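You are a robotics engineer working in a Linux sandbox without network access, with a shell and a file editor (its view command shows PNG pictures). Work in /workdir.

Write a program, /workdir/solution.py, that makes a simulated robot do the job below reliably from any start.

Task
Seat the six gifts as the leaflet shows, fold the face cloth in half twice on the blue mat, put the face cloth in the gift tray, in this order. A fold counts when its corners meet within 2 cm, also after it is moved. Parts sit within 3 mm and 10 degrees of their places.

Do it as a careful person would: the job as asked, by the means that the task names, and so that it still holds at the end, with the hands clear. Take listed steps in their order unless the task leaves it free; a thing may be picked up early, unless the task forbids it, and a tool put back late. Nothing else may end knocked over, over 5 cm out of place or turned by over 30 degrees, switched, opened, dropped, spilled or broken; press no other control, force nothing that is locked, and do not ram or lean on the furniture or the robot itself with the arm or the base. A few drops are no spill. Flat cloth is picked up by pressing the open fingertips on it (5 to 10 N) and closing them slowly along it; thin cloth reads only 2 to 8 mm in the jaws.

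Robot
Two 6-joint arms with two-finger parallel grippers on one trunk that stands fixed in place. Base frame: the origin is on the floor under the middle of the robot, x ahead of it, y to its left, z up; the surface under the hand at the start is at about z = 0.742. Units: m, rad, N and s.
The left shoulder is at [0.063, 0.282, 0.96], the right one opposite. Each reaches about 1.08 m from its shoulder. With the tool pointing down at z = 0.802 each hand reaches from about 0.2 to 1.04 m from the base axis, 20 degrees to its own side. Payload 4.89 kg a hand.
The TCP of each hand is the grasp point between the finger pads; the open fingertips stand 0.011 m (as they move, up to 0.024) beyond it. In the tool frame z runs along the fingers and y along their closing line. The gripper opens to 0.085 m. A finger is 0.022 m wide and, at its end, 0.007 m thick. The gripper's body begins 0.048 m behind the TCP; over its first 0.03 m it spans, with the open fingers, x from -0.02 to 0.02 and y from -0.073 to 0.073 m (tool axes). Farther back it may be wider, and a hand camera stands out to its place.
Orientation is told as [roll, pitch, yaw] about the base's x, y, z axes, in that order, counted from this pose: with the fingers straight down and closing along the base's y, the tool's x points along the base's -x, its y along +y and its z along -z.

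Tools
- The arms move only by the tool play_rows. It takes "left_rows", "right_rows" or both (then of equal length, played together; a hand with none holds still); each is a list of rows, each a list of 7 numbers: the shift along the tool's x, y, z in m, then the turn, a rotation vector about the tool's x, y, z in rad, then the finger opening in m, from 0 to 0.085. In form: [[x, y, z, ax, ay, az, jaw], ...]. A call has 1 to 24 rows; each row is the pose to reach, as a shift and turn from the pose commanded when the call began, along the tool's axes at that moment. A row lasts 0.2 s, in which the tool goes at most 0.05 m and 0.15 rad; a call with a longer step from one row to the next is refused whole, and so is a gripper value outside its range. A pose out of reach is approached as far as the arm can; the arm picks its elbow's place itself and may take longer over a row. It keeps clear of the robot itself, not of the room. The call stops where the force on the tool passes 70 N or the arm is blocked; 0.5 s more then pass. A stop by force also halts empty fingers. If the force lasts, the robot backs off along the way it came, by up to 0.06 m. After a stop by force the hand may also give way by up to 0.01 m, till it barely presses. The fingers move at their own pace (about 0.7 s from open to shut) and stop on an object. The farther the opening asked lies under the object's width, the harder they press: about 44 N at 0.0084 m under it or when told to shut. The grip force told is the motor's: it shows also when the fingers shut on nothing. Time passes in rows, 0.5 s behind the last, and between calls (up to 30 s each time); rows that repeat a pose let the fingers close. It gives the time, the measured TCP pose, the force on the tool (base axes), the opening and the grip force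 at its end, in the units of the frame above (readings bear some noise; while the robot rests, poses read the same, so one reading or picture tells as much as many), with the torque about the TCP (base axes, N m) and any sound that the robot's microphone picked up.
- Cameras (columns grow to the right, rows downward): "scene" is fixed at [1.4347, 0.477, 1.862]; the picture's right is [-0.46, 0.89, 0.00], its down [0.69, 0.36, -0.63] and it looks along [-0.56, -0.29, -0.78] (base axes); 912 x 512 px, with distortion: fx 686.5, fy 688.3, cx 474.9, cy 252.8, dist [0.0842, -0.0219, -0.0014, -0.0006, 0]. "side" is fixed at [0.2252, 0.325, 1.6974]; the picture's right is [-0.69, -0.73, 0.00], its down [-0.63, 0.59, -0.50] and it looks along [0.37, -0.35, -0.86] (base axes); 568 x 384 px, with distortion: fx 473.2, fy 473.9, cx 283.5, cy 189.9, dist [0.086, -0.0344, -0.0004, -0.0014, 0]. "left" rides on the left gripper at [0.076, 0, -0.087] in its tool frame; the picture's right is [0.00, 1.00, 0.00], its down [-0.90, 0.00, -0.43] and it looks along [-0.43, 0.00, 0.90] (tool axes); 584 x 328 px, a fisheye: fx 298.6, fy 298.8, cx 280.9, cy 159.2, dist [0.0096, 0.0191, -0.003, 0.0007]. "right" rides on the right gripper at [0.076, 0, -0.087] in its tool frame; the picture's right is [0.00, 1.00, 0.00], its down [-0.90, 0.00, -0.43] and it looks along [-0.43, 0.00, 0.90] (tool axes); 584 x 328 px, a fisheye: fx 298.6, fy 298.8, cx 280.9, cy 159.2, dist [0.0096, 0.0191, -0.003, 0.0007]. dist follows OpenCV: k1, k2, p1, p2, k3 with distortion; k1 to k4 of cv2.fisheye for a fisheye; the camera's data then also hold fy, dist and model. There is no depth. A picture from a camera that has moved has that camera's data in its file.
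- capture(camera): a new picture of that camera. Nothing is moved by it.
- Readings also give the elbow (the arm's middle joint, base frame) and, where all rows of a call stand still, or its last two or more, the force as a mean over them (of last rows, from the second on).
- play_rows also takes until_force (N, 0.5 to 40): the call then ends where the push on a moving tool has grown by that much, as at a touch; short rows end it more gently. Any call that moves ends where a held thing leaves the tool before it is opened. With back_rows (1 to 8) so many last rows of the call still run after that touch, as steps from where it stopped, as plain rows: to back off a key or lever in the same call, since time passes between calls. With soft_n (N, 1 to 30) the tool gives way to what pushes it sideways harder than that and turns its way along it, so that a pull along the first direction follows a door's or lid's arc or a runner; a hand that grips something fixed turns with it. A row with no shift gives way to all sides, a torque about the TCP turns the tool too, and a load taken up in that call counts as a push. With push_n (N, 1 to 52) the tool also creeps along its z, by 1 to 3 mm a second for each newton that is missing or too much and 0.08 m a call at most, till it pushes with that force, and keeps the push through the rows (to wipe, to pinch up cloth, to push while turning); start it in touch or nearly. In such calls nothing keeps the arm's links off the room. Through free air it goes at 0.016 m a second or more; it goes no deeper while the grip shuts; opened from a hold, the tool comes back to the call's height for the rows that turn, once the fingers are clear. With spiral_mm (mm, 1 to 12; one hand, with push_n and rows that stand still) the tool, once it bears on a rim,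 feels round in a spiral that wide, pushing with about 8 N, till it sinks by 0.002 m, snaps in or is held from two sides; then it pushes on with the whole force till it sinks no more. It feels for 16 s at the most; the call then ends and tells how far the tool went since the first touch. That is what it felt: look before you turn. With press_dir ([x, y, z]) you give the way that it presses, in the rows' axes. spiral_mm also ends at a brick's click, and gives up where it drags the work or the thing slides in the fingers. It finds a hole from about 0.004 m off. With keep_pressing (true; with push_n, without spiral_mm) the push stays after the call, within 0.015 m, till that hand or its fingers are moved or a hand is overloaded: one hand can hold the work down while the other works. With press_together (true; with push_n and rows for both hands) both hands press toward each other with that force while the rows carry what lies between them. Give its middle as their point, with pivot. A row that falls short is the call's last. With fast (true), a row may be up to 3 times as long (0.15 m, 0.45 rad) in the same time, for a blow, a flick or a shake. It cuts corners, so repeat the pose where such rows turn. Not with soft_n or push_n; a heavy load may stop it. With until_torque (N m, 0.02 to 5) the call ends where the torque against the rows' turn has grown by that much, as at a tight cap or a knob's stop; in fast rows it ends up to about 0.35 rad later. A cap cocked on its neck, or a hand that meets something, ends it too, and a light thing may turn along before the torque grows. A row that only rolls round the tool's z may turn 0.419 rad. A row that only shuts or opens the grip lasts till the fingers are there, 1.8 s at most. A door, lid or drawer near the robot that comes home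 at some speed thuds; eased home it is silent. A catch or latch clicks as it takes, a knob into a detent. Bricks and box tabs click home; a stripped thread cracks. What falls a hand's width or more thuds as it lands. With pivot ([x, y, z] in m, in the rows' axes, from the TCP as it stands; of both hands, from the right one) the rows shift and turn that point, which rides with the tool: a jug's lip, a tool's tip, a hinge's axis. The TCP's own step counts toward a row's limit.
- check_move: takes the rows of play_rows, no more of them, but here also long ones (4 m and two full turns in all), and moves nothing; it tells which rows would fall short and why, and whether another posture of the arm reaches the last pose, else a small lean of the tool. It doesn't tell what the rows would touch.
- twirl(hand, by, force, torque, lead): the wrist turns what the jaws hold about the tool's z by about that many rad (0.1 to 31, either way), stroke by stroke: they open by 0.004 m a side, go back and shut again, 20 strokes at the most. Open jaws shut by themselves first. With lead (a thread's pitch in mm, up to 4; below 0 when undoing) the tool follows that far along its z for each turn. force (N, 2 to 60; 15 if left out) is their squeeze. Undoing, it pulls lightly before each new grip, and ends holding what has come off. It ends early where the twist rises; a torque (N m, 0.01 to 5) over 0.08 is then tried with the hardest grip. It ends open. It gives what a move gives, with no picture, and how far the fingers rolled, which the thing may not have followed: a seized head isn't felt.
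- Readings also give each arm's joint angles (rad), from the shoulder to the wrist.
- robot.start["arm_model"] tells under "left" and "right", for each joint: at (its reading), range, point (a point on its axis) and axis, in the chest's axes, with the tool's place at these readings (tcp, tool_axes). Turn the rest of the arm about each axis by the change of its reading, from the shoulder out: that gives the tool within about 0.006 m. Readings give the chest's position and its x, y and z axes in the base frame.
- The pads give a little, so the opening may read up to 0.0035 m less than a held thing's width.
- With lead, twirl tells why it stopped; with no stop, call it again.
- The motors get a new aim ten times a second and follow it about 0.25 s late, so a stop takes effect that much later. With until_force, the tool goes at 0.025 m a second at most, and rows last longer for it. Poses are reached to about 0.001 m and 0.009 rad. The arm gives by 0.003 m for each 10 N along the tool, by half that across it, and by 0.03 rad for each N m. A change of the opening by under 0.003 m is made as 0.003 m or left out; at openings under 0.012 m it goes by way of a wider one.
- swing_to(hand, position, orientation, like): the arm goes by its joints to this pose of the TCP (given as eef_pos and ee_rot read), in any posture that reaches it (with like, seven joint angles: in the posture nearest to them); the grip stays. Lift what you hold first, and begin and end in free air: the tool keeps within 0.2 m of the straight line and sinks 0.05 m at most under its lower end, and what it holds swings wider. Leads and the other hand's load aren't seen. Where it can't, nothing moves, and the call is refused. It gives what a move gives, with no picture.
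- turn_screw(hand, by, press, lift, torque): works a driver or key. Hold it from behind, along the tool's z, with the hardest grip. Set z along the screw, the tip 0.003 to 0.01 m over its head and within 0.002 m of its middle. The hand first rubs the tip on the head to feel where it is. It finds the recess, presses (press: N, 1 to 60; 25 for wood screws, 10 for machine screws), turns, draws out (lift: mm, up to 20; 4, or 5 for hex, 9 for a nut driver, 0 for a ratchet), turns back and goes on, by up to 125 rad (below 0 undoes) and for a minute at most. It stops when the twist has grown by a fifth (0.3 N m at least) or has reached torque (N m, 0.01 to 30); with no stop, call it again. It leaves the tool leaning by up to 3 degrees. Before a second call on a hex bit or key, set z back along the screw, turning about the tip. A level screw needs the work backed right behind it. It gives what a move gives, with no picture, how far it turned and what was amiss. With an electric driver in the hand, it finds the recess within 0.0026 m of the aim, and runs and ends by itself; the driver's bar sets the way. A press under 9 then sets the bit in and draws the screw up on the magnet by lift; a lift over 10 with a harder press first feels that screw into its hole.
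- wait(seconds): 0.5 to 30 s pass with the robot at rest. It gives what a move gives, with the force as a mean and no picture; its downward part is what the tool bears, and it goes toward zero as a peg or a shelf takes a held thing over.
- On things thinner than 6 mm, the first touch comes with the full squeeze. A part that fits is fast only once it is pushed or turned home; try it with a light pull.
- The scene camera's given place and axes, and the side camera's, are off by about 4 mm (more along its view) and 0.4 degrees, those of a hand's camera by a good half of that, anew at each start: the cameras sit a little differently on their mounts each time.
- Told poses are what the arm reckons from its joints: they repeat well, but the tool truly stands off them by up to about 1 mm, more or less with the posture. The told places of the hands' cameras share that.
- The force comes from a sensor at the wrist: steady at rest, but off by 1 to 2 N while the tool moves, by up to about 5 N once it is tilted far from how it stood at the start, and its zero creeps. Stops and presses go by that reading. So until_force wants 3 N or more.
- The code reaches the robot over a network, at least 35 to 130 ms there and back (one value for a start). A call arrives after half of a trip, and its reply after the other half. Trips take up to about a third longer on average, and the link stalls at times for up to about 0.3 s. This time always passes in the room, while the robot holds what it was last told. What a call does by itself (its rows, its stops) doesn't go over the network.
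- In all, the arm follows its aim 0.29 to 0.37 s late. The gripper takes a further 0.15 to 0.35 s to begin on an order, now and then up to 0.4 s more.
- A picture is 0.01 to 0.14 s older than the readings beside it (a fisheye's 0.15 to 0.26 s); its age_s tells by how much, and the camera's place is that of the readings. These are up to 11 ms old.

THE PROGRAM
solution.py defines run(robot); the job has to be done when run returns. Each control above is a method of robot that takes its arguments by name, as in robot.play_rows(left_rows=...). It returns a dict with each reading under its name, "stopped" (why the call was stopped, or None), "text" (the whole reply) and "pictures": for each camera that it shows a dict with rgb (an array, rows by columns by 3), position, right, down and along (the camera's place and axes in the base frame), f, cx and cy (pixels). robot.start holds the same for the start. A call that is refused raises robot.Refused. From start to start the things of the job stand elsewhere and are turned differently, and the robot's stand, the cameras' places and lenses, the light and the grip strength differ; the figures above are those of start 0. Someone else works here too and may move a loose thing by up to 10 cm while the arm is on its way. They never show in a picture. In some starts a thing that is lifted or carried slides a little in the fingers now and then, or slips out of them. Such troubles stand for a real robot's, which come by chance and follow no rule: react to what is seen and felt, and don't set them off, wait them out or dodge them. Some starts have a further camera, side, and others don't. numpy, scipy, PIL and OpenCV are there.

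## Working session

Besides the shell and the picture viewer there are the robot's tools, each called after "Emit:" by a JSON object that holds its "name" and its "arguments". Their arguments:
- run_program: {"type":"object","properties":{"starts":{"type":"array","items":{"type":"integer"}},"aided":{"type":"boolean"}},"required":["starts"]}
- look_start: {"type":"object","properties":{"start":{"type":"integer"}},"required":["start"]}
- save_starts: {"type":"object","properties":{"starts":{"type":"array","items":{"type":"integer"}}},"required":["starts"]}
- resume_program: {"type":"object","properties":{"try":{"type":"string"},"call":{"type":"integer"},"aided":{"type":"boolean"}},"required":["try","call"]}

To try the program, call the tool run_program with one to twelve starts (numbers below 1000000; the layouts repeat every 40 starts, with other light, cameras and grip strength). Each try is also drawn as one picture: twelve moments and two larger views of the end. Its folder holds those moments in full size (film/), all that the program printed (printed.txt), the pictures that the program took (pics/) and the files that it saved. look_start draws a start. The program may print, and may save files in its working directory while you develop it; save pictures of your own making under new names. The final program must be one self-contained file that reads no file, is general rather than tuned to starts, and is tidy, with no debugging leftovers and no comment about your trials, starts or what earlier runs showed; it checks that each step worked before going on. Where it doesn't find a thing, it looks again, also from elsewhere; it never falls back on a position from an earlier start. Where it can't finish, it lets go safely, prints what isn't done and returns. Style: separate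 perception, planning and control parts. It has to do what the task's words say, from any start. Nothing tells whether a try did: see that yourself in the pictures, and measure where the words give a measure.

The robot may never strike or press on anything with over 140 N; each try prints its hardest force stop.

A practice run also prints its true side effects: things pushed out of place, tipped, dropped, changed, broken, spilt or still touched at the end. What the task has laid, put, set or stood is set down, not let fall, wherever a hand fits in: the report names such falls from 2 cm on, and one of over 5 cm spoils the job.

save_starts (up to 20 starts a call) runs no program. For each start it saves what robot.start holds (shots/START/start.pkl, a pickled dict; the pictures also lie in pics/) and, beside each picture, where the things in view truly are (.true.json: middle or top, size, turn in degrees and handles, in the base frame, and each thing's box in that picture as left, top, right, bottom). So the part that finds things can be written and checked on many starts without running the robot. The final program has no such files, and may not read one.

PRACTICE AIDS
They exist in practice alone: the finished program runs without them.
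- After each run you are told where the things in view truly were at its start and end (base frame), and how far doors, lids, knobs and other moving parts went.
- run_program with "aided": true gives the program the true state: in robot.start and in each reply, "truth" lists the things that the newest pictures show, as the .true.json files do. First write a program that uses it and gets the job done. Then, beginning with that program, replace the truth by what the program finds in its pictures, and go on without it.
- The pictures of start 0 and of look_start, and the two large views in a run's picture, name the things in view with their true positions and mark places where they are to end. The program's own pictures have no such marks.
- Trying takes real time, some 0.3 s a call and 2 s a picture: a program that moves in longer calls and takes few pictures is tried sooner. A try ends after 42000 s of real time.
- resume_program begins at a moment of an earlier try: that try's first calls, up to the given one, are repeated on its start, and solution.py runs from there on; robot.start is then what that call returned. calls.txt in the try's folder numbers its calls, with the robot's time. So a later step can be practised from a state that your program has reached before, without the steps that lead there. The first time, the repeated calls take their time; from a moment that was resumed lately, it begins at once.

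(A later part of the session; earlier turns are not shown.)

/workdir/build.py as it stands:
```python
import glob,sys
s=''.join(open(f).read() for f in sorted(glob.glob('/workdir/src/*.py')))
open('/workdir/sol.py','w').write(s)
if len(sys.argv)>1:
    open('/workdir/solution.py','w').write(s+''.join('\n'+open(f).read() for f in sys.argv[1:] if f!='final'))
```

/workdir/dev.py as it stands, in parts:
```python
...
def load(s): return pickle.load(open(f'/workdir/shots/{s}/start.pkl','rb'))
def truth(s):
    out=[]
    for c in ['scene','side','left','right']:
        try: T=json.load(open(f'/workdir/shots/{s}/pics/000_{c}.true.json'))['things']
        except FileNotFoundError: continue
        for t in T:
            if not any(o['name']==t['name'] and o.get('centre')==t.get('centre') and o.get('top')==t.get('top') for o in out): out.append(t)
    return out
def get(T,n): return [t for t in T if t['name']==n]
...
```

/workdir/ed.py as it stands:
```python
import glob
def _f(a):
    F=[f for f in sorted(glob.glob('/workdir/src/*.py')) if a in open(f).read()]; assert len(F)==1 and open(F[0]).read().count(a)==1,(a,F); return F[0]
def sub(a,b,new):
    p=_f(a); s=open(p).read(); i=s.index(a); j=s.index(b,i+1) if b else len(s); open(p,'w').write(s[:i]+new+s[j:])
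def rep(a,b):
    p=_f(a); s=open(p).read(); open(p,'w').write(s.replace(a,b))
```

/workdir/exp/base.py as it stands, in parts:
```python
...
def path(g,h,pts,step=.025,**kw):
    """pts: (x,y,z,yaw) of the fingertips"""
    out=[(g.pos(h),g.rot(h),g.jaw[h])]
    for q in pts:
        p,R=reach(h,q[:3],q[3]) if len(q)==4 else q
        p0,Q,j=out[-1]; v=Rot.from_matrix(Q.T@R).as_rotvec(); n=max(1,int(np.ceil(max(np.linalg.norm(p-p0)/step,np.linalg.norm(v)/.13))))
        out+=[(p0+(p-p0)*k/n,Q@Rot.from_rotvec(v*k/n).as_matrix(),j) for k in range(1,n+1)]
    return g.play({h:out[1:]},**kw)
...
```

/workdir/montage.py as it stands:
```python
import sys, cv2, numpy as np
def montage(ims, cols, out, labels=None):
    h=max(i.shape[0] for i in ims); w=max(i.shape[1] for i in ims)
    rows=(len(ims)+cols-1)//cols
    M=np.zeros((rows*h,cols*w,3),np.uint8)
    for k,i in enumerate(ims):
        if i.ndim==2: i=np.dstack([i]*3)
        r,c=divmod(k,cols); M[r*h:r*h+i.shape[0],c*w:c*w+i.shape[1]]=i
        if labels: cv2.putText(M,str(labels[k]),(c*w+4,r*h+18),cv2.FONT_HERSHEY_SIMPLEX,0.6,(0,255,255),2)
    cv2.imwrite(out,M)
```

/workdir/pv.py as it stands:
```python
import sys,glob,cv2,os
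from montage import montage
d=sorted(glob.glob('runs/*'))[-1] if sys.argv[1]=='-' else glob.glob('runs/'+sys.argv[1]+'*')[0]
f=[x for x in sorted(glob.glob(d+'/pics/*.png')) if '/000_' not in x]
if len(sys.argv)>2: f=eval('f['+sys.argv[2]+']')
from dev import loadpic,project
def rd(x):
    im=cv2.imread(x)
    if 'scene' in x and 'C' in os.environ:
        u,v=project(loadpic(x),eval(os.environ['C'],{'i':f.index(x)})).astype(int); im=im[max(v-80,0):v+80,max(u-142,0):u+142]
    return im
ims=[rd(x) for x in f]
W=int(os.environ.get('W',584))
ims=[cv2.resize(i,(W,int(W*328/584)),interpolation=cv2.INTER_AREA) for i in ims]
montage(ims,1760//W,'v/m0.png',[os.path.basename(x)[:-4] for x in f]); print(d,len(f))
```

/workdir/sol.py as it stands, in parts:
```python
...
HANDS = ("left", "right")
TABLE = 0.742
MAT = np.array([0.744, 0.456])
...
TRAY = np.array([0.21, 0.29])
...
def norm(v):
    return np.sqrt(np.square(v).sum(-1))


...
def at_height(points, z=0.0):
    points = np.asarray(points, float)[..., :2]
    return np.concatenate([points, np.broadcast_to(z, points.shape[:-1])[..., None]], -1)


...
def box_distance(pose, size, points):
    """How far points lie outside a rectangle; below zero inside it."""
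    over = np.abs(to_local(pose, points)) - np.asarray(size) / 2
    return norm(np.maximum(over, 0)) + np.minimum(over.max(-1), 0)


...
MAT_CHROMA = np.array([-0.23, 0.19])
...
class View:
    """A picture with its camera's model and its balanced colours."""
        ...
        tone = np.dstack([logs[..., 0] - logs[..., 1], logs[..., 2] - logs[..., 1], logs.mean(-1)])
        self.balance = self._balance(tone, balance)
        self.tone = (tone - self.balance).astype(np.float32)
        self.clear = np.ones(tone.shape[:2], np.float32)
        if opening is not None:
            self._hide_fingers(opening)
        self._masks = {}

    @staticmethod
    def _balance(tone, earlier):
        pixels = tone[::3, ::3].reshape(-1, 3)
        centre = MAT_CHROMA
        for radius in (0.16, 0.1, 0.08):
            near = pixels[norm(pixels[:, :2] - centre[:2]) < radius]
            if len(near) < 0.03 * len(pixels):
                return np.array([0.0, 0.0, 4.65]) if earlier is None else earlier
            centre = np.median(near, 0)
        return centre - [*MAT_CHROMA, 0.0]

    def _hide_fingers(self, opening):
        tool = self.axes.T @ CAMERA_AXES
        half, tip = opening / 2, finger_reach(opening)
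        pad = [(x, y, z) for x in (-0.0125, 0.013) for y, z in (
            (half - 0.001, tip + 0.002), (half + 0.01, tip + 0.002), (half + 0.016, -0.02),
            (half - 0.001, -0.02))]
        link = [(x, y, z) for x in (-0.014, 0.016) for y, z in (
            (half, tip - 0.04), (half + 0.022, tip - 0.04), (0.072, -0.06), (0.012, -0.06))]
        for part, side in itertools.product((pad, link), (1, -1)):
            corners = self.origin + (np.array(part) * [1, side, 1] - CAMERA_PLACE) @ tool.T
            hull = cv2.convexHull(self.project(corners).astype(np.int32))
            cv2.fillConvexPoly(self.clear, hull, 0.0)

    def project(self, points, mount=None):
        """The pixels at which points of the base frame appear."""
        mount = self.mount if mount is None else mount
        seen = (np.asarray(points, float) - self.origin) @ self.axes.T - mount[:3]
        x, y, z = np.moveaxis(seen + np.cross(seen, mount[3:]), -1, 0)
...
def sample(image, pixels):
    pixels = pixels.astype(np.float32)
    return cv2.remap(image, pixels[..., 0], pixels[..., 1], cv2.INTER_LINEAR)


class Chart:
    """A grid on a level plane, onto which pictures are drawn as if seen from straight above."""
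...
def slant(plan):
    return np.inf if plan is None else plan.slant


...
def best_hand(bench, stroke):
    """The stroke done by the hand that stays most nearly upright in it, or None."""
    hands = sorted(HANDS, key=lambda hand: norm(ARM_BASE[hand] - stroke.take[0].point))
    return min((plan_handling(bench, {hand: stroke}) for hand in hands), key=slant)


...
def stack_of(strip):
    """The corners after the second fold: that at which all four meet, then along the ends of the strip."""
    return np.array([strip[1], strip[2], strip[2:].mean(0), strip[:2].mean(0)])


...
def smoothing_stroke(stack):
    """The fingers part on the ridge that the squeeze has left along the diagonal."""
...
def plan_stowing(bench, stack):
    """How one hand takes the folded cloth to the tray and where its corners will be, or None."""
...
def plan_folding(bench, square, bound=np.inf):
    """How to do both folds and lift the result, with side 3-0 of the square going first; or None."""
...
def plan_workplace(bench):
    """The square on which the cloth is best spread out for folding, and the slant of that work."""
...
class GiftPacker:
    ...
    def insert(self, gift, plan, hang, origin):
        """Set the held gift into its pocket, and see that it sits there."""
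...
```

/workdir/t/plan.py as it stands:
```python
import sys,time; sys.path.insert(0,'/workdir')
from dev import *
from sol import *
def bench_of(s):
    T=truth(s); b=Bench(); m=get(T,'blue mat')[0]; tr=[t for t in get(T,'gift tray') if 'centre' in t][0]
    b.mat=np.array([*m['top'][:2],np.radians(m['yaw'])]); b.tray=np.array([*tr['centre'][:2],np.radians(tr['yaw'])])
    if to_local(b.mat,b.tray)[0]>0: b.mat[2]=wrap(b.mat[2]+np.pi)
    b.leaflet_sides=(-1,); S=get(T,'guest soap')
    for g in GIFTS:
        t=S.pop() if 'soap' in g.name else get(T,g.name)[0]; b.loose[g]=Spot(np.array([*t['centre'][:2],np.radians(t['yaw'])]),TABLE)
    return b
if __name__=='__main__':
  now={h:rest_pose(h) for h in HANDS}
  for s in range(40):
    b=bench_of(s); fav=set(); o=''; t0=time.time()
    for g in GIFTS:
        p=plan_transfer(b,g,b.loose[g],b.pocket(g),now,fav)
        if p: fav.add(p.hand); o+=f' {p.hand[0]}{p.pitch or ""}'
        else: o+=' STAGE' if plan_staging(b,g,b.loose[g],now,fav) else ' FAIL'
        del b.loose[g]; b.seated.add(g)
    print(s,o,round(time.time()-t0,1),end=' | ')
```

```bash
cd /workdir && nproc && cat > t/wp2.py <<'EOF'
import sys,time; sys.path.insert(0,'/workdir/t')
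from plan import *
from multiprocessing import Pool
def one(s):
    b=bench_of(s); t0=time.time()
    try:
        sq=plan_workplace(b)[0]; p=plan_folding(b,sq); st=plan_stowing(b,stack_of(p.strip)); l='%.2f %.2f %.2f'%(p.slant,slant(st),slant(st and best_hand(b,smoothing_stroke(st.place))))
    except Unfinished: l='NONE'
    return '%d: %s %.0fs'%(s,l,time.time()-t0)
if __name__=='__main__': print(' | '.join(Pool(2).map(one,range(40))))
EOF
time python t/wp2.py
```

```text
2
0: 0.00 0.00 0.00 3s | 1: 0.00 0.00 0.00 1s | 2: 0.00 0.00 0.00 4s | 3: 0.00 0.00 0.00 4s | 4: 0.00 0.00 0.00 1s | 5: 0.15 0.00 0.00 9s | 6: 0.00 0.00 0.00 1s | 7: 0.00 0.00 0.00 5s | 8: 0.00 0.00 0.00 1s | 9: 0.00 0.00 0.00 1s | 10: 0.00 0.00 0.00 3s | 11: 0.00 0.00 0.00 1s | 12: 0.00 0.00 0.00 1s | 13: 0.00 0.00 0.00 2s | 14: 0.00 0.00 0.00 1s | 15: 0.00 0.00 0.00 1s | 16: 0.00 0.00 0.00 2s | 17: 0.00 0.00 0.00 1s | 18: 0.00 0.00 0.00 2s | 19: 0.00 0.00 0.00 1s | 20: 0.00 0.00 0.00 2s | 21: 0.00 0.00 0.00 5s | 22: 0.60 0.15 0.00 14s | 23: 0.00 0.00 0.00 1s | 24: 0.00 0.00 0.00 3s | 25: 0.15 0.00 0.00 3s | 26: 0.00 0.00 0.00 1s | 27: 0.00 0.00 0.00 1s | 28: 0.00 0.00 0.00 2s | 29: 0.00 0.00 0.00 1s | 30: 0.00 0.00 0.00 2s | 31: 0.00 0.00 0.00 2s | 32: 0.00 0.00 0.00 1s | 33: 0.00 0.00 0.00 1s | 34: 0.00 0.00 0.00 2s | 35: 0.00 0.00 0.00 2s | 36: 0.00 0.00 0.00 6s | 37: 0.00 0.00 0.00 1s | 38: 0.00 0.00 0.00 3s | 39: 0.00 0.00 0.00 1s
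real	0m56.415s
user	1m42.123s
sys	0m0.112s
```

```bash
cd /workdir && head -30 runs/046_start202/log.txt | cut -c1-200; cat t/caps.py; W=440 python pv.py 046_start202 ':12'
```

```text
[6 t34] tray lost
[7 t34] calibrate !! the tray is not where it was
[11 t39] tray lost
[12 t39] calibrate !! the tray is not where it was
[16 t44] tray lost
[17 t44] calibrate !! the tray is not where it was
[21 t49] tray lost
[22 t49] calibrate !! the tray is not where it was
[26 t54] tray lost
[27 t54] calibrate !! the tray is not where it was
[31 t59] tray lost
[32 t59] calibrate !! the tray is not where it was
[36 t64] tray lost
[37 t64] calibrate !! the tray is not where it was
[39 t67] GIFTS FAILED the face cream jar is not seated (the tray is not where it was)
[41 t68] tray lost
[42 t68] calibrate !! the tray is not where it was
[51 t87] mount left [-0.8  0.5 -4.2  3.2 -0.9 -2.3] tray [ 0.4454 -0.1878  2.8728] [[0.445, -0.188, 0.759]]
[55 t92] serum bottle left [1.571 0.    0.    0.02 ]  err [-0.2  0. ] -0deg foot 0.742 tilt 0
[64 t110]    touch 8.4 [ 0.3 -0.7 -1.3]
[65 t128]    spiral ["left joints allow a turn about the tool's z of: [1.745, -4.189]", 'the left tool went since the first touch: [-0.0045, 0.0021, -0.0035]'] [ -4.6   2.2 -12. ]
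[69 t133]    seated err [ 1.1 -1. ] 0deg foot 0.766 tilt 0
[71 t136] eye cream pot left [ 4.189  0.    -2.618  0.02 ]  err [-0.3 -0. ] 0deg foot 0.742 tilt 0
[74 t142] seat !! the eye cream pot is not in the fingers [(0.0288, 0.1), (0.0851, 0.2)]
[79 t148] tray lost
[80 t148] calibrate !! the tray is not where it was
[84 t155] honey soap left [ 4.712  0.    -3.142  0.02 ]  err [0.5 0. ] 0deg foot 0.742 tilt 0
[96 t178]    touch 8.3 [0.  0.5 0.7]
[97 t180] STOP stopped in row 3 (left hand): it sank and bears again, or is held from two sides; the commanded pose is now the measured one
[97 t180]    spiral ["left joints allow a turn about the tool's z of: [1.92, -4.014]", 'the left tool went since the first touch: [0.0001, -0.0003, -0.0086]'] [ 0.3 -0.4 -8.3]
import sys,glob,pickle,os
sys.path.insert(0,'/workdir')
from dev import loadpic,montage
import numpy as np
def caps(d):
    out=[]; f=open(d+'/caps.pkl','rb')
    while True:
        try: out.append(pickle.load(f))
        except EOFError: break
    F=[x for x in sorted(glob.glob(d+'/pics/*.png'),key=lambda x:int(os.path.basename(x).split('_')[0])) if '/000_' not in x]
    return out,F
if __name__=='__main__':
    C,F=caps(sys.argv[1]); print(len(C),len(F))
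    for c,f in list(zip(C,F))[int(sys.argv[2]):int(sys.argv[3])]:
        print(c['n'],os.path.basename(f),c['who'][-2],c['tray'],[(t['centre'],t['yaw']) for t in c['truth'] if t['name']=='gift tray' and 'centre' in t])
runs/046_start202 12
```

View /workdir/v/m0.png

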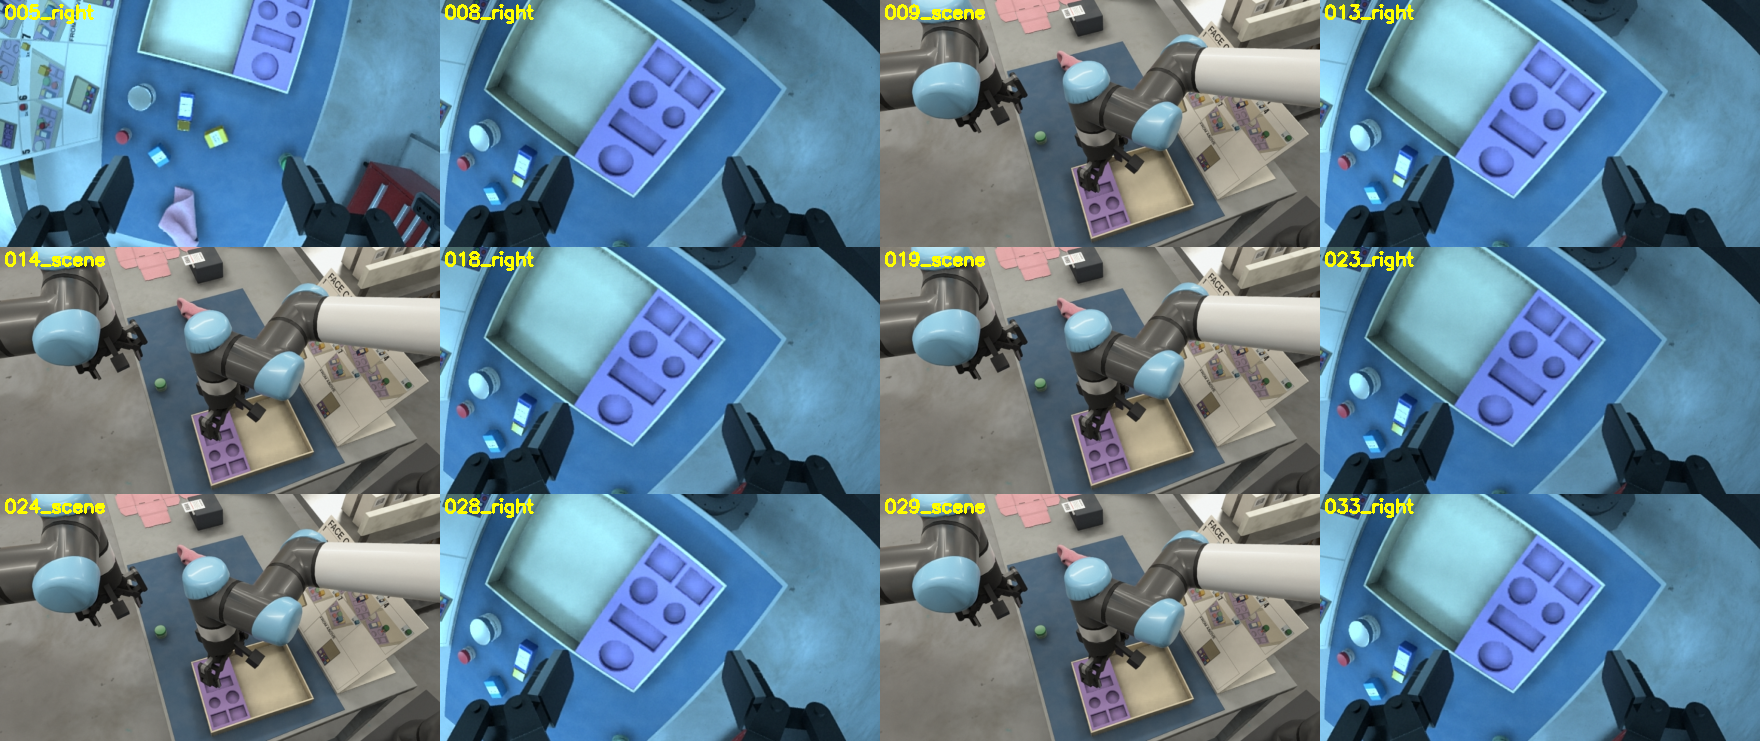

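```bash
cd /workdir && cat dev.py; cat t/plan.py; cat t/survey.py; ls shots | wc -l; ls shots/0 shots/0/pics; python -c "
import json; T=json.load(open('shots/0/pics/000_scene.true.json')); print(type(T)); [print(t) for t in (T if isinstance(T,list) else T.items())]" | cut -c1-400
```

```text
import json,pickle,numpy as np,cv2
from montage import montage
np.set_printoptions(precision=4,suppress=True,linewidth=200)
def load(s): return pickle.load(open(f'/workdir/shots/{s}/start.pkl','rb'))
def truth(s):
    out=[]
    for c in ['scene','side','left','right']:
        try: T=json.load(open(f'/workdir/shots/{s}/pics/000_{c}.true.json'))['things']
        except FileNotFoundError: continue
        for t in T:
            if not any(o['name']==t['name'] and o.get('centre')==t.get('centre') and o.get('top')==t.get('top') for o in out): out.append(t)
    return out
def get(T,n): return [t for t in T if t['name']==n]
def project(p,P):
    P=np.asarray(P,float); d=P-np.asarray(p['position'])
    x=d@np.asarray(p['right']); y=d@np.asarray(p['down']); z=d@np.asarray(p['along'])
    k=p['dist']
    if p['model']=='fisheye':
        r=np.hypot(x,y); th=np.arctan2(r,z); t2=th*th
        s=th*(1+t2*(k[0]+t2*(k[1]+t2*(k[2]+t2*k[3]))))/np.maximum(r,1e-9)
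        a,b=x*s,y*s
    else:
        z=np.maximum(z,1e-3); a,b=x/z,y/z; r2=np.minimum(a*a+b*b,2.0); g=1+r2*(k[0]+r2*(k[1]+r2*k[4]))
        a,b=a*g+2*k[2]*a*b+k[3]*(r2+2*a*a), b*g+k[2]*(r2+2*b*b)+2*k[3]*a*b
    return np.stack([p['f']*a+p['cx'],p['fy']*b+p['cy']],-1)
def rect(p,o,ex,ey,w,h,res):
    u,v=np.meshgrid((np.arange(int(w/res))+.5)*res-w/2,(np.arange(int(h/res))+.5)*res-h/2)
    P=np.asarray(o)+u[...,None]*np.asarray(ex)+v[...,None]*np.asarray(ey)
    q=project(p,P).astype(np.float32)
    return cv2.remap(np.ascontiguousarray(p['rgb'][:,:,::-1]),q[...,0],q[...,1],cv2.INTER_CUBIC)
def loadpic(path):
    p=json.load(open(path[:-4]+'.json')); p['rgb']=cv2.imread(path)[:,:,::-1].copy()
    for k in ['position','right','down','along','dist']: p[k]=np.array(p[k],float)
    return p
import sys,time; sys.path.insert(0,'/workdir')
from dev import *
from sol import *
def bench_of(s):
    T=truth(s); b=Bench(); m=get(T,'blue mat')[0]; tr=[t for t in get(T,'gift tray') if 'centre' in t][0]
    b.mat=np.array([*m['top'][:2],np.radians(m['yaw'])]); b.tray=np.array([*tr['centre'][:2],np.radians(tr['yaw'])])
    if to_local(b.mat,b.tray)[0]>0: b.mat[2]=wrap(b.mat[2]+np.pi)
    b.leaflet_sides=(-1,); S=get(T,'guest soap')
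    for g in GIFTS:
        t=S.pop() if 'soap' in g.name else get(T,g.name)[0]; b.loose[g]=Spot(np.array([*t['centre'][:2],np.radians(t['yaw'])]),TABLE)
    return b
if __name__=='__main__':
  now={h:rest_pose(h) for h in HANDS}
  for s in range(40):
    b=bench_of(s); fav=set(); o=''; t0=time.time()
    for g in GIFTS:
        p=plan_transfer(b,g,b.loose[g],b.pocket(g),now,fav)
        if p: fav.add(p.hand); o+=f' {p.hand[0]}{p.pitch or ""}'
        else: o+=' STAGE' if plan_staging(b,g,b.loose[g],now,fav) else ' FAIL'
        del b.loose[g]; b.seated.add(g)
    print(s,o,round(time.time()-t0,1),end=' | ')
import sys,time; sys.path.insert(0,'/workdir')
from dev import *
from sol import *
from multiprocessing import Pool
cv2.setNumThreads(1)
def f(s):
    S=load(s); T=truth(s); t0=time.time()
    V={c:View(p,opening=.085 if c in HANDS else None) for c,p in S['pictures'].items() if c!='side' or len(sys.argv)>1}
    mat=find_mat(list(V.values())); m=get(T,'blue mat')[0]
    o=f"{s} mat {norm(mat[:2]-m['top'][:2])*1000:.0f} {wrap(np.degrees(mat[2])-m['yaw'],180):.0f}"
    tr=[t for t in get(T,'gift tray') if 'centre' in t][0]
    sc,tray=max((find_tray(v,mat) for v in V.values()),key=lambda x:x[0]); o+=f" tray {sc:.2f} {norm(tray[:2]-tr['centre'][:2])*1000:.0f} {wrap(np.degrees(tray[2])-tr['yaw'],360):.0f}"
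    sc,lf=find_leaflet(list(V.values()),mat); L=get(T,'gift leaflet'); o+=f' leaf {sc:.2f} '
    o+=f"{(to_local(lf,L[0]['centre'])*1000).round().astype(int)} {wrap(np.degrees(lf[2])-L[0]['yaw'],360):.0f} |" if L else str(lf)
    ch=Chart(mat,MAT+.02,.002); al=box_distance(tray,TRAY,ch.points)>.005
    for g in GIFTS:
        sc,p=max((find_gift(v,g,ch,allowed=al) for v in V.values()),key=lambda x:x[0])
        e=min([norm(p[:2]-t['centre'][:2]) for t in get(T,g.name if 'soap' not in g.name else 'guest soap')]+[9]); o+=f' {sc:.2f}'+(f'(!{e*1000:.0f})' if e>.025 else '')
    return o+f' {time.time()-t0:.0f}s'
with Pool(2) as P:
    for o in P.map(f,range(40)): print(o)
40
shots/0:
pics
start.pkl

shots/0/pics:
000_left.json
000_left.png
000_left.true.json
000_right.json
000_right.png
000_right.true.json
000_scene.json
000_scene.png
000_scene.true.json
000_side.json
000_side.png
000_side.true.json
<class 'dict'>
('time_s', 0.0)
('things', [{'name': 'gift tray', 'centre': [0.443, 0.038, 0.759], 'size': [0.21, 0.29, 0.035], 'yaw': 172.0, 'tilt': 0, 'foot_top_z': [0.742, 0.777], 'box': [420, 130, 581, 250]}, {'name': 'face cream jar', 'centre': [0.683, -0.199, 0.76], 'size': [0.048, 0.048, 0.036], 'yaw': -101.0, 'tilt': 0, 'foot_top_z': [0.742, 0.778], 'box': [340, 207, 364, 234]}, {'name': 'serum bottle', 'centre': [0.699,
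```

Emit:
{"name": "save_starts", "arguments": {"starts": [1000,1001,1002,1003,1004,1005,1006,1007,1008,1009,1010,1011,1012,1013,1014,1015,1016,1017,1018,1019]}}

```text
shots/1000: start.pkl, pics/000_scene.true.json, pics/000_right.true.json, pics/000_left.true.json, pics/000_side.true.json
shots/1001: start.pkl, pics/000_scene.true.json, pics/000_right.true.json, pics/000_left.true.json, pics/000_side.true.json
shots/1002: start.pkl, pics/000_scene.true.json, pics/000_right.true.json, pics/000_left.true.json, pics/000_side.true.json
shots/1003: start.pkl, pics/000_scene.true.json, pics/000_right.true.json, pics/000_left.true.json, pics/000_side.true.json
shots/1004: start.pkl, pics/000_scene.true.json, pics/000_right.true.json, pics/000_left.true.json, pics/000_side.true.json
shots/1005: start.pkl, pics/000_scene.true.json, pics/000_right.true.json, pics/000_left.true.json, pics/000_side.true.json
shots/1006: start.pkl, pics/000_scene.true.json, pics/000_right.true.json, pics/000_left.true.json, pics/000_side.true.json
shots/1007: start.pkl, pics/000_scene.true.json, pics/000_right.true.json, pics/000_left.true.json, pics/000_side.true.json
shots/1008: start.pkl, pics/000_scene.true.json, pics/000_right.true.json, pics/000_left.true.json, pics/000_side.true.json
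shots/1009: start.pkl, pics/000_scene.true.json, pics/000_right.true.json, pics/000_left.true.json, pics/000_side.true.json
shots/1010: start.pkl, pics/000_scene.true.json, pics/000_right.true.json, pics/000_left.true.json, pics/000_side.true.json
shots/1011: start.pkl, pics/000_scene.true.json, pics/000_right.true.json, pics/000_left.true.json, pics/000_side.true.json
shots/1012: start.pkl, pics/000_scene.true.json, pics/000_right.true.json, pics/000_left.true.json, pics/000_side.true.json
shots/1013: start.pkl, pics/000_scene.true.json, pics/000_right.true.json, pics/000_left.true.json, pics/000_side.true.json
shots/1014: start.pkl, pics/000_scene.true.json, pics/000_right.true.json, pics/000_left.true.json, pics/000_side.true.json
shots/1015: start.pkl, pics/000_scene.true.json, pics/000_right.true.json, pics/000_left.true.json, pics/000_side.true.json
shots/1016: start.pkl, pics/000_scene.true.json, pics/000_right.true.json, pics/000_left.true.json, pics/000_side.true.json
shots/1017: start.pkl, pics/000_scene.true.json, pics/000_right.true.json, pics/000_left.true.json, pics/000_side.true.json
shots/1018: start.pkl, pics/000_scene.true.json, pics/000_right.true.json, pics/000_left.true.json, pics/000_side.true.json
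shots/1019: start.pkl, pics/000_scene.true.json, pics/000_right.true.json, pics/000_left.true.json, pics/000_side.true.json
```

Emit:
{"name": "save_starts", "arguments": {"starts": [1020,1021,1022,1023,1024,1025,1026,1027,1028,1029,1030,1031,1032,1033,1034,1035,1036,1037,1038,1039]}}

```text
shots/1020: start.pkl, pics/000_scene.true.json, pics/000_right.true.json, pics/000_left.true.json, pics/000_side.true.json
shots/1021: start.pkl, pics/000_scene.true.json, pics/000_right.true.json, pics/000_left.true.json, pics/000_side.true.json
shots/1022: start.pkl, pics/000_scene.true.json, pics/000_right.true.json, pics/000_left.true.json, pics/000_side.true.json
shots/1023: start.pkl, pics/000_scene.true.json, pics/000_right.true.json, pics/000_left.true.json, pics/000_side.true.json
shots/1024: start.pkl, pics/000_scene.true.json, pics/000_right.true.json, pics/000_left.true.json, pics/000_side.true.json
shots/1025: start.pkl, pics/000_scene.true.json, pics/000_right.true.json, pics/000_left.true.json, pics/000_side.true.json
shots/1026: start.pkl, pics/000_scene.true.json, pics/000_right.true.json, pics/000_left.true.json, pics/000_side.true.json
shots/1027: start.pkl, pics/000_scene.true.json, pics/000_right.true.json, pics/000_left.true.json, pics/000_side.true.json
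shots/1028: start.pkl, pics/000_scene.true.json, pics/000_right.true.json, pics/000_left.true.json, pics/000_side.true.json
shots/1029: start.pkl, pics/000_scene.true.json, pics/000_right.true.json, pics/000_left.true.json, pics/000_side.true.json
shots/1030: start.pkl, pics/000_scene.true.json, pics/000_right.true.json, pics/000_left.true.json, pics/000_side.true.json
shots/1031: start.pkl, pics/000_scene.true.json, pics/000_right.true.json, pics/000_left.true.json, pics/000_side.true.json
shots/1032: start.pkl, pics/000_scene.true.json, pics/000_right.true.json, pics/000_left.true.json, pics/000_side.true.json
shots/1033: start.pkl, pics/000_scene.true.json, pics/000_right.true.json, pics/000_left.true.json, pics/000_side.true.json
shots/1034: start.pkl, pics/000_scene.true.json, pics/000_right.true.json, pics/000_left.true.json, pics/000_side.true.json
shots/1035: start.pkl, pics/000_scene.true.json, pics/000_right.true.json, pics/000_left.true.json, pics/000_side.true.json
shots/1036: start.pkl, pics/000_scene.true.json, pics/000_right.true.json, pics/000_left.true.json, pics/000_side.true.json
shots/1037: start.pkl, pics/000_scene.true.json, pics/000_right.true.json, pics/000_left.true.json, pics/000_side.true.json
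shots/1038: start.pkl, pics/000_scene.true.json, pics/000_right.true.json, pics/000_left.true.json, pics/000_side.true.json
shots/1039: start.pkl, pics/000_scene.true.json, pics/000_right.true.json, pics/000_left.true.json, pics/000_side.true.json
```

Emit:
{"name": "save_starts", "arguments": {"starts": [1040,1041,1042,1043,1044,1045,1046,1047,1048,1049,1050,1051,1052,1053,1054,1055,1056,1057,1058,1059]}}

```text
shots/1040: start.pkl, pics/000_scene.true.json, pics/000_right.true.json, pics/000_left.true.json, pics/000_side.true.json
shots/1041: start.pkl, pics/000_scene.true.json, pics/000_right.true.json, pics/000_left.true.json, pics/000_side.true.json
shots/1042: start.pkl, pics/000_scene.true.json, pics/000_right.true.json, pics/000_left.true.json, pics/000_side.true.json
shots/1043: start.pkl, pics/000_scene.true.json, pics/000_right.true.json, pics/000_left.true.json, pics/000_side.true.json
shots/1044: start.pkl, pics/000_scene.true.json, pics/000_right.true.json, pics/000_left.true.json, pics/000_side.true.json
shots/1045: start.pkl, pics/000_scene.true.json, pics/000_right.true.json, pics/000_left.true.json, pics/000_side.true.json
shots/1046: start.pkl, pics/000_scene.true.json, pics/000_right.true.json, pics/000_left.true.json, pics/000_side.true.json
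shots/1047: start.pkl, pics/000_scene.true.json, pics/000_right.true.json, pics/000_left.true.json, pics/000_side.true.json
shots/1048: start.pkl, pics/000_scene.true.json, pics/000_right.true.json, pics/000_left.true.json, pics/000_side.true.json
shots/1049: start.pkl, pics/000_scene.true.json, pics/000_right.true.json, pics/000_left.true.json, pics/000_side.true.json
shots/1050: start.pkl, pics/000_scene.true.json, pics/000_right.true.json, pics/000_left.true.json, pics/000_side.true.json
shots/1051: start.pkl, pics/000_scene.true.json, pics/000_right.true.json, pics/000_left.true.json, pics/000_side.true.json
shots/1052: start.pkl, pics/000_scene.true.json, pics/000_right.true.json, pics/000_left.true.json, pics/000_side.true.json
shots/1053: start.pkl, pics/000_scene.true.json, pics/000_right.true.json, pics/000_left.true.json, pics/000_side.true.json
shots/1054: start.pkl, pics/000_scene.true.json, pics/000_right.true.json, pics/000_left.true.json, pics/000_side.true.json
shots/1055: start.pkl, pics/000_scene.true.json, pics/000_right.true.json, pics/000_left.true.json, pics/000_side.true.json
shots/1056: start.pkl, pics/000_scene.true.json, pics/000_right.true.json, pics/000_left.true.json, pics/000_side.true.json
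shots/1057: start.pkl, pics/000_scene.true.json, pics/000_right.true.json, pics/000_left.true.json, pics/000_side.true.json
shots/1058: start.pkl, pics/000_scene.true.json, pics/000_right.true.json, pics/000_left.true.json, pics/000_side.true.json
shots/1059: start.pkl, pics/000_scene.true.json, pics/000_right.true.json, pics/000_left.true.json, pics/000_side.true.json
```

Emit:
{"name": "save_starts", "arguments": {"starts": [1060,1061,1062,1063,1064,1065,1066,1067,1068,1069,1070,1071,1072,1073,1074,1075,1076,1077,1078,202]}}

```text
shots/1060: start.pkl, pics/000_scene.true.json, pics/000_right.true.json, pics/000_left.true.json, pics/000_side.true.json
shots/1061: start.pkl, pics/000_scene.true.json, pics/000_right.true.json, pics/000_left.true.json, pics/000_side.true.json
shots/1062: start.pkl, pics/000_scene.true.json, pics/000_right.true.json, pics/000_left.true.json, pics/000_side.true.json
shots/1063: start.pkl, pics/000_scene.true.json, pics/000_right.true.json, pics/000_left.true.json, pics/000_side.true.json
shots/1064: start.pkl, pics/000_scene.true.json, pics/000_right.true.json, pics/000_left.true.json, pics/000_side.true.json
shots/1065: start.pkl, pics/000_scene.true.json, pics/000_right.true.json, pics/000_left.true.json, pics/000_side.true.json
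shots/1066: start.pkl, pics/000_scene.true.json, pics/000_right.true.json, pics/000_left.true.json, pics/000_side.true.json
shots/1067: start.pkl, pics/000_scene.true.json, pics/000_right.true.json, pics/000_left.true.json, pics/000_side.true.json
shots/1068: start.pkl, pics/000_scene.true.json, pics/000_right.true.json, pics/000_left.true.json, pics/000_side.true.json
shots/1069: start.pkl, pics/000_scene.true.json, pics/000_right.true.json, pics/000_left.true.json, pics/000_side.true.json
shots/1070: start.pkl, pics/000_scene.true.json, pics/000_right.true.json, pics/000_left.true.json, pics/000_side.true.json
shots/1071: start.pkl, pics/000_scene.true.json, pics/000_right.true.json, pics/000_left.true.json, pics/000_side.true.json
shots/1072: start.pkl, pics/000_scene.true.json, pics/000_right.true.json, pics/000_left.true.json, pics/000_side.true.json
shots/1073: start.pkl, pics/000_scene.true.json, pics/000_right.true.json, pics/000_left.true.json, pics/000_side.true.json
shots/1074: start.pkl, pics/000_scene.true.json, pics/000_right.true.json, pics/000_left.true.json, pics/000_side.true.json
shots/1075: start.pkl, pics/000_scene.true.json, pics/000_right.true.json, pics/000_left.true.json, pics/000_side.true.json
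shots/1076: start.pkl, pics/000_scene.true.json, pics/000_right.true.json, pics/000_left.true.json, pics/000_side.true.json
shots/1077: start.pkl, pics/000_scene.true.json, pics/000_right.true.json, pics/000_left.true.json, pics/000_side.true.json
shots/1078: start.pkl, pics/000_scene.true.json, pics/000_right.true.json, pics/000_left.true.json, pics/000_side.true.json
shots/202: start.pkl, pics/000_scene.true.json, pics/000_right.true.json, pics/000_left.true.json, pics/000_side.true.json
```

```bash
cd /workdir && cat > t/cast.py <<'EOF'
import sys,os; sys.path.insert(0,'/workdir/t')
from plan import *
R=[]
for s in sorted(map(int,os.listdir('shots'))):
    S=load(s); T=truth(s); m=get(T,'blue mat')[0]; mat=np.array([*m['top'][:2],np.radians(m['yaw'])]); tr=[t for t in get(T,'gift tray') if 'centre' in t][0]; tray=np.array([*tr['centre'][:2],np.radians(tr['yaw'])])
    ch=Chart(mat,MAT-.02,.01); P=ch.points[box_distance(tray,TRAY,ch.points)>.03]
    for c,p in S['pictures'].items():
        v=View(p,opening=.085 if c in HANDS else None); raw=v.tone+v.balance; px=v.project(at_height(P,TABLE))[None]; ok=sample(v.clear,px)[0]>.99
        t=sample(np.float32(raw),px)[0][ok]
        if len(t)<30: R.append((s,c,np.full(3,np.nan),v.balance,len(t),p['rgb'])); continue
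        d=(norm(t[:,None,:2]-t[::3,:2])<.06).sum(1)*np.exp(1.5*(t[:,1]-t[:,0])); c0=np.median(t[norm(t[:,:2]-t[d.argmax(),:2])<.08],0)
        R.append((s,c,c0-[*MAT_CHROMA,0],v.balance,len(t),p['rgb']))
for c in ('scene','side','left','right'):
    A=np.array([r[2] for r in R if r[1]==c]); print(c,len(A),np.nanmean(A,0),np.nanstd(A,0),np.nanmin(A,0),np.nanmax(A,0))
bad=[r for r in R if not norm(r[2][:2]-r[3][:2])<.05]
for r in bad: print(r[:5])
E=sorted([r for r in R if r[4]>=30],key=lambda r:-norm(r[2][:2]))[:16]+sorted([r for r in R if r[4]>=30],key=lambda r:-abs(r[2][2]-4.65))[:8]
montage([cv2.resize(r[5][...,::-1],(292,164),interpolation=cv2.INTER_AREA) for r in E],6,'v/m0.png',['%d%s %s'%(r[0],r[1][:2],r[2].round(2)) for r in E])
EOF
python t/cast.py
```

```text
scene 120 [-0.0082  0.0039  4.6469] [0.0345 0.0325 0.1114] [-0.1091 -0.0754  4.4368] [0.0646 0.0781 4.9873]
side 120 [-0.0052  0.0044  4.6455] [0.039  0.0382 0.107 ] [-0.166  -0.1061  4.3122] [0.1313 0.1112 4.8811]
left 120 [-0.0031 -0.0026  4.8135] [0.0395 0.0372 0.1123] [-0.1044 -0.0887  4.53  ] [0.1002 0.0869 5.0863]
right 120 [-0.0087  0.0035  4.7067] [0.0523 0.0407 0.1309] [-0.4216 -0.0759  4.4109] [0.0732 0.1989 5.062 ]
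(202, 'right', array([-0.4216,  0.1989,  4.7398]), array([-0.1449, -0.0548,  5.1337]), 983)
(1040, 'side', array([-0.166 ,  0.1046,  4.5746]), array([ 0.0815, -0.1133,  4.7751]), 2348)
```

View /workdir/v/m0.png

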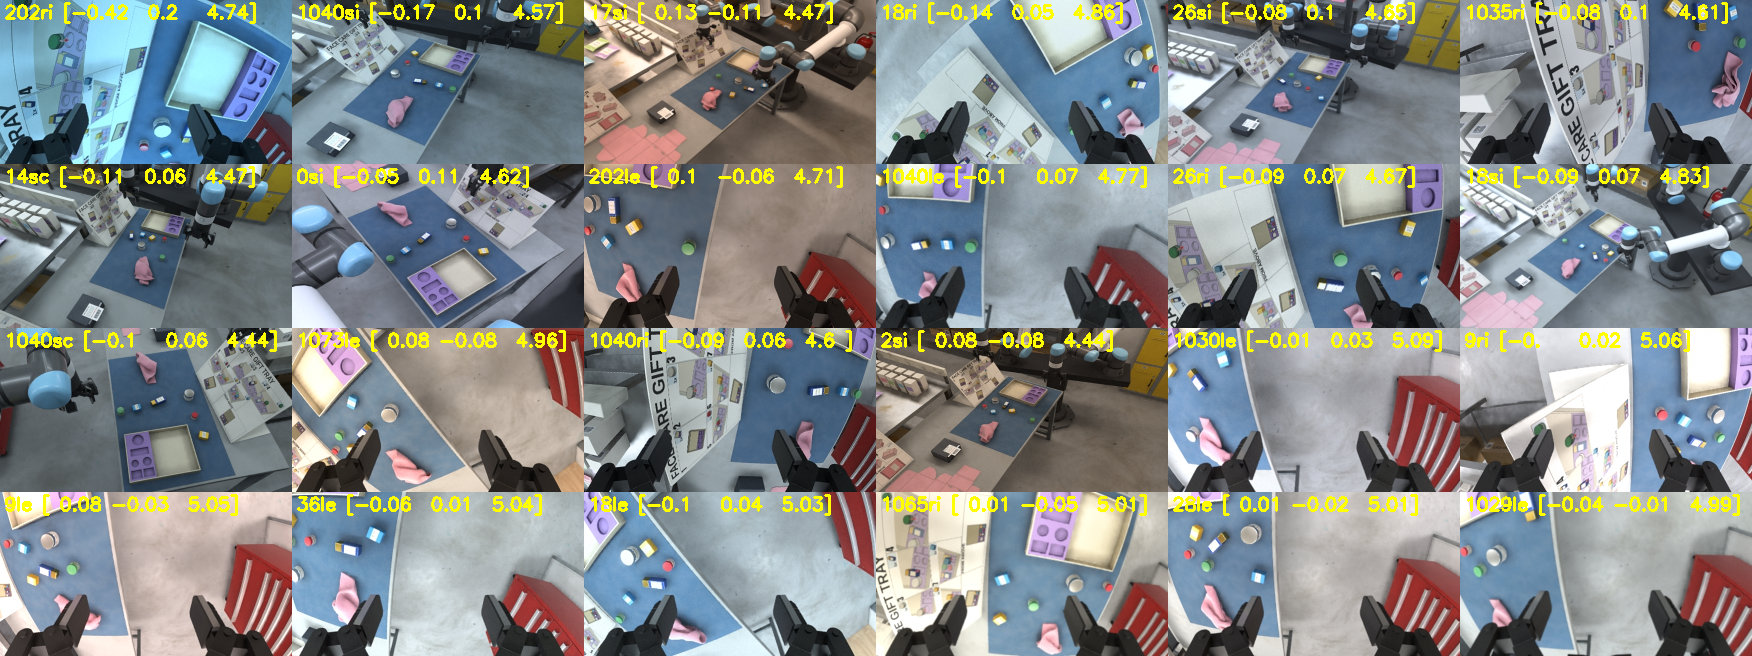

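```bash
cd /workdir && cat > /tmp/e.py <<'EOF'
import sys; sys.path.insert(0,'/workdir')
from ed import *
sub('    @staticmethod\n    def _balance(tone, earlier):','    def _hide_fingers','''    @staticmethod
    def _cast(pixels):
        """The balance with which most of a picture is grey and, if it shows, much of it is the mat."""
        bins = np.arange(-1, 1, 0.02)
        grey, mat = (ndimage.gaussian_filter(np.histogram2d(*(pixels[:, :2] - chroma).T, bins)[0], 2)
                     for chroma in (0, MAT_CHROMA))
        cell = np.unravel_index(np.argmax(grey * (mat + 0.002 * mat.max())), grey.shape)
        return np.array([*bins[list(cell)] + 0.01, 4.65])

    def _balance(self, tone, earlier):
        pixels = tone[::3, ::3].reshape(-1, 3)
        guess = self._cast(pixels) if earlier is None else earlier
        centre = guess[:2] + MAT_CHROMA
        for radius in (0.13, 0.1, 0.08):
            near = pixels[norm(pixels[:, :2] - centre[:2]) < radius]
            if len(near) < 0.02 * len(pixels):
                return guess
            centre = np.median(near, 0)
        return centre - [*MAT_CHROMA, 0.0]

''')
EOF
python /tmp/e.py; python build.py; python t/cast.py; cat t/chk.py; grep -n "CHECK" -B3 -A12 runs/046_start213/log.txt | cut -c1-170 | head -60
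```

```text
scene 120 [-0.0082  0.0039  4.6469] [0.0345 0.0325 0.1114] [-0.1091 -0.0754  4.4368] [0.0646 0.0781 4.9873]
side 120 [-0.0052  0.0044  4.6455] [0.039  0.0382 0.107 ] [-0.166  -0.1061  4.3122] [0.1313 0.1112 4.8811]
left 120 [-0.0031 -0.0026  4.8135] [0.0395 0.0372 0.1123] [-0.1044 -0.0887  4.53  ] [0.1002 0.0869 5.0863]
right 120 [-0.0087  0.0035  4.7067] [0.0523 0.0407 0.1309] [-0.4216 -0.0759  4.4109] [0.0732 0.1989 5.062 ]
import sys; sys.path.insert(0,'/workdir/t')
from caps import *; from sol import *
np.set_printoptions(precision=1,suppress=True)
ims=[];names=[]
for d,n in (('035_start121',101),('035_start122',127),('038_start170',115)):
    C,F=caps('runs/'+d)
    S=[(c,f) for c,f in zip(C,F) if 'check_gifts' in c['who'] and n-8<c['n']<=n]
    for c,f in S:
        v=View(loadpic(f),None,c['mount'],c['width']); tray=measure_tray(v,c['tray']); b=Bench(); b.tray=tray; im=cv2.imread(f)
        for g in GIFTS[4:]:
            p=b.pocket(g); chart=Chart(p.pose,(.13,.13),.001); score,pose=find_gift(v,g,chart,p.foot,norm(chart.points-p.pose[:2])<.015)
            edges=gift_edges(g,pose,p.foot,v.origin); q,_,cnt=fit_edges([(v,e) for e in edges],pose,(.005,.003,.002))
            print(d,c['n'],g.name,'%.2f'%score,(pose-p.pose)[:2]*1000,(q-p.pose)[:2]*1000,round(np.degrees(wrap(q[2]-p.pose[2],np.pi))),cnt.sum(0))
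        ims.append(im); names.append(d+str(c['n']))
montage(ims,3,'v/m0.png',names)
19-[98 t196] sea salt soap left [ 4.712  0.    -3.142  0.02 ]  err [ 0.3 -0.1] 0deg foot 0.742 tilt 0
20-[107 t216]    touch -0.4 [-0.1  0.9  1.6]
21-[111 t220]    seated err [0.8 0.3] -0deg foot 0.766 tilt 0
22:[115 t228] CHECK 5 ['err [0.  0.3] -0deg foot 0.766 tilt 0']
23-[119 t235] honey soap left [4.712 0.    0.    0.012] Spot(pose=array([0.6551, 0.1535, 1.84  ]), foot=0.742) err [-2.2 -0.9] -0deg foot 0.766 tilt 0
24-[126 t251]    touch 6.0 [-0.3  0.3  0.4]
25-[130 t256] honey soap left [ 4.712  0.    -3.142  0.02 ]  err [-0.3  0.1] 0deg foot 0.742 tilt 0
26-[138 t273]    touch 2.1 [-1.   0.5  1. ]
27-[142 t278]    seated err [-0.5  0.5] -0deg foot 0.766 tilt 0
28:[146 t286] CHECK 5 ['err [0.2 0.8] -0deg foot 0.766 tilt 0']
29-[150 t292] honey soap left [4.712 0.    0.    0.012] Spot(pose=array([0.6551, 0.1535, 1.84  ]), foot=0.742) err [-2.4 -0.6] 0deg foot 0.766 tilt 0
30-[155 t303] STOP stopped in row 13 (left hand): the held thing left the tool; the commanded pose is now the measured one
31-[155 t303] play !! stopped in row 13 (left hand): the held thing left the tool; the comma
32-[164 t315] approach !! the honey soap is not where it was
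33-[172 t327] approach !! the honey soap is not where it was
34-[180 t340] approach !! the honey soap is not where it was
35-[188 t352] approach !! the honey soap is not where it was
36-[196 t365] approach !! the honey soap is not where it was
37-[204 t377] approach !! the honey soap is not where it was
38-[206 t380] GIFTS FAILED the honey soap is not seated (the honey soap is not where it was)
39-[212 t389] approach !! the honey soap is not where it was
40-[221 t408] mount right [ 0.9 -0.3  3.2  1.2 -0.4 -2. ] tray [0.8211 0.0193 4.9429] [[0.821, 0.019, 0.759]]
```

```bash
cd /workdir && sed -i "s/for d,n in (.*/for d,n in eval(sys.argv[1]):/" t/chk.py && python t/chk.py "(('046_start213',115),('046_start213',146),('035_start121',101))"
```

```text
046_start213 113 honey soap 0.51 [-2.8  7.6] [-1.5  6.9] 1 [ 90 120]
046_start213 113 sea salt soap 0.45 [-2.3  5.6] [-0.4  1. ] 0 [103 103]
046_start213 115 honey soap 0.31 [-6.4  5.7] [-8.4  7.3] 43 [18 82]
046_start213 115 sea salt soap 0.62 [-0.4  1.9] [-0.5  0.7] 0 [103 103]
046_start213 144 honey soap 0.50 [-2.8  7.6] [-1.5  6.7] 0 [ 91 120]
046_start213 144 sea salt soap 0.46 [-1.1  4.9] [-0.4  1. ] 0 [103 103]
046_start213 146 honey soap 0.28 [-6.2  4.7] [-11.2   7.4] 50 [20 80]
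046_start213 146 sea salt soap 0.61 [-0.4  1.9] [-0.5  0.5] 0 [103 103]
035_start121 99 honey soap 0.37 [7.9 1.3] [-5.  -1.6] 0 [46 47]
035_start121 99 sea salt soap 0.60 [-0.8 -1.1] [ 0.4 -1. ] 0 [88 88]
035_start121 101 honey soap 0.55 [1.8 1.3] [ 0.1 -0.1] 0 [121 121]
035_start121 101 sea salt soap 0.59 [ 2.1 -0.7] [-0.3 -1.1] 0 [138 138]
```

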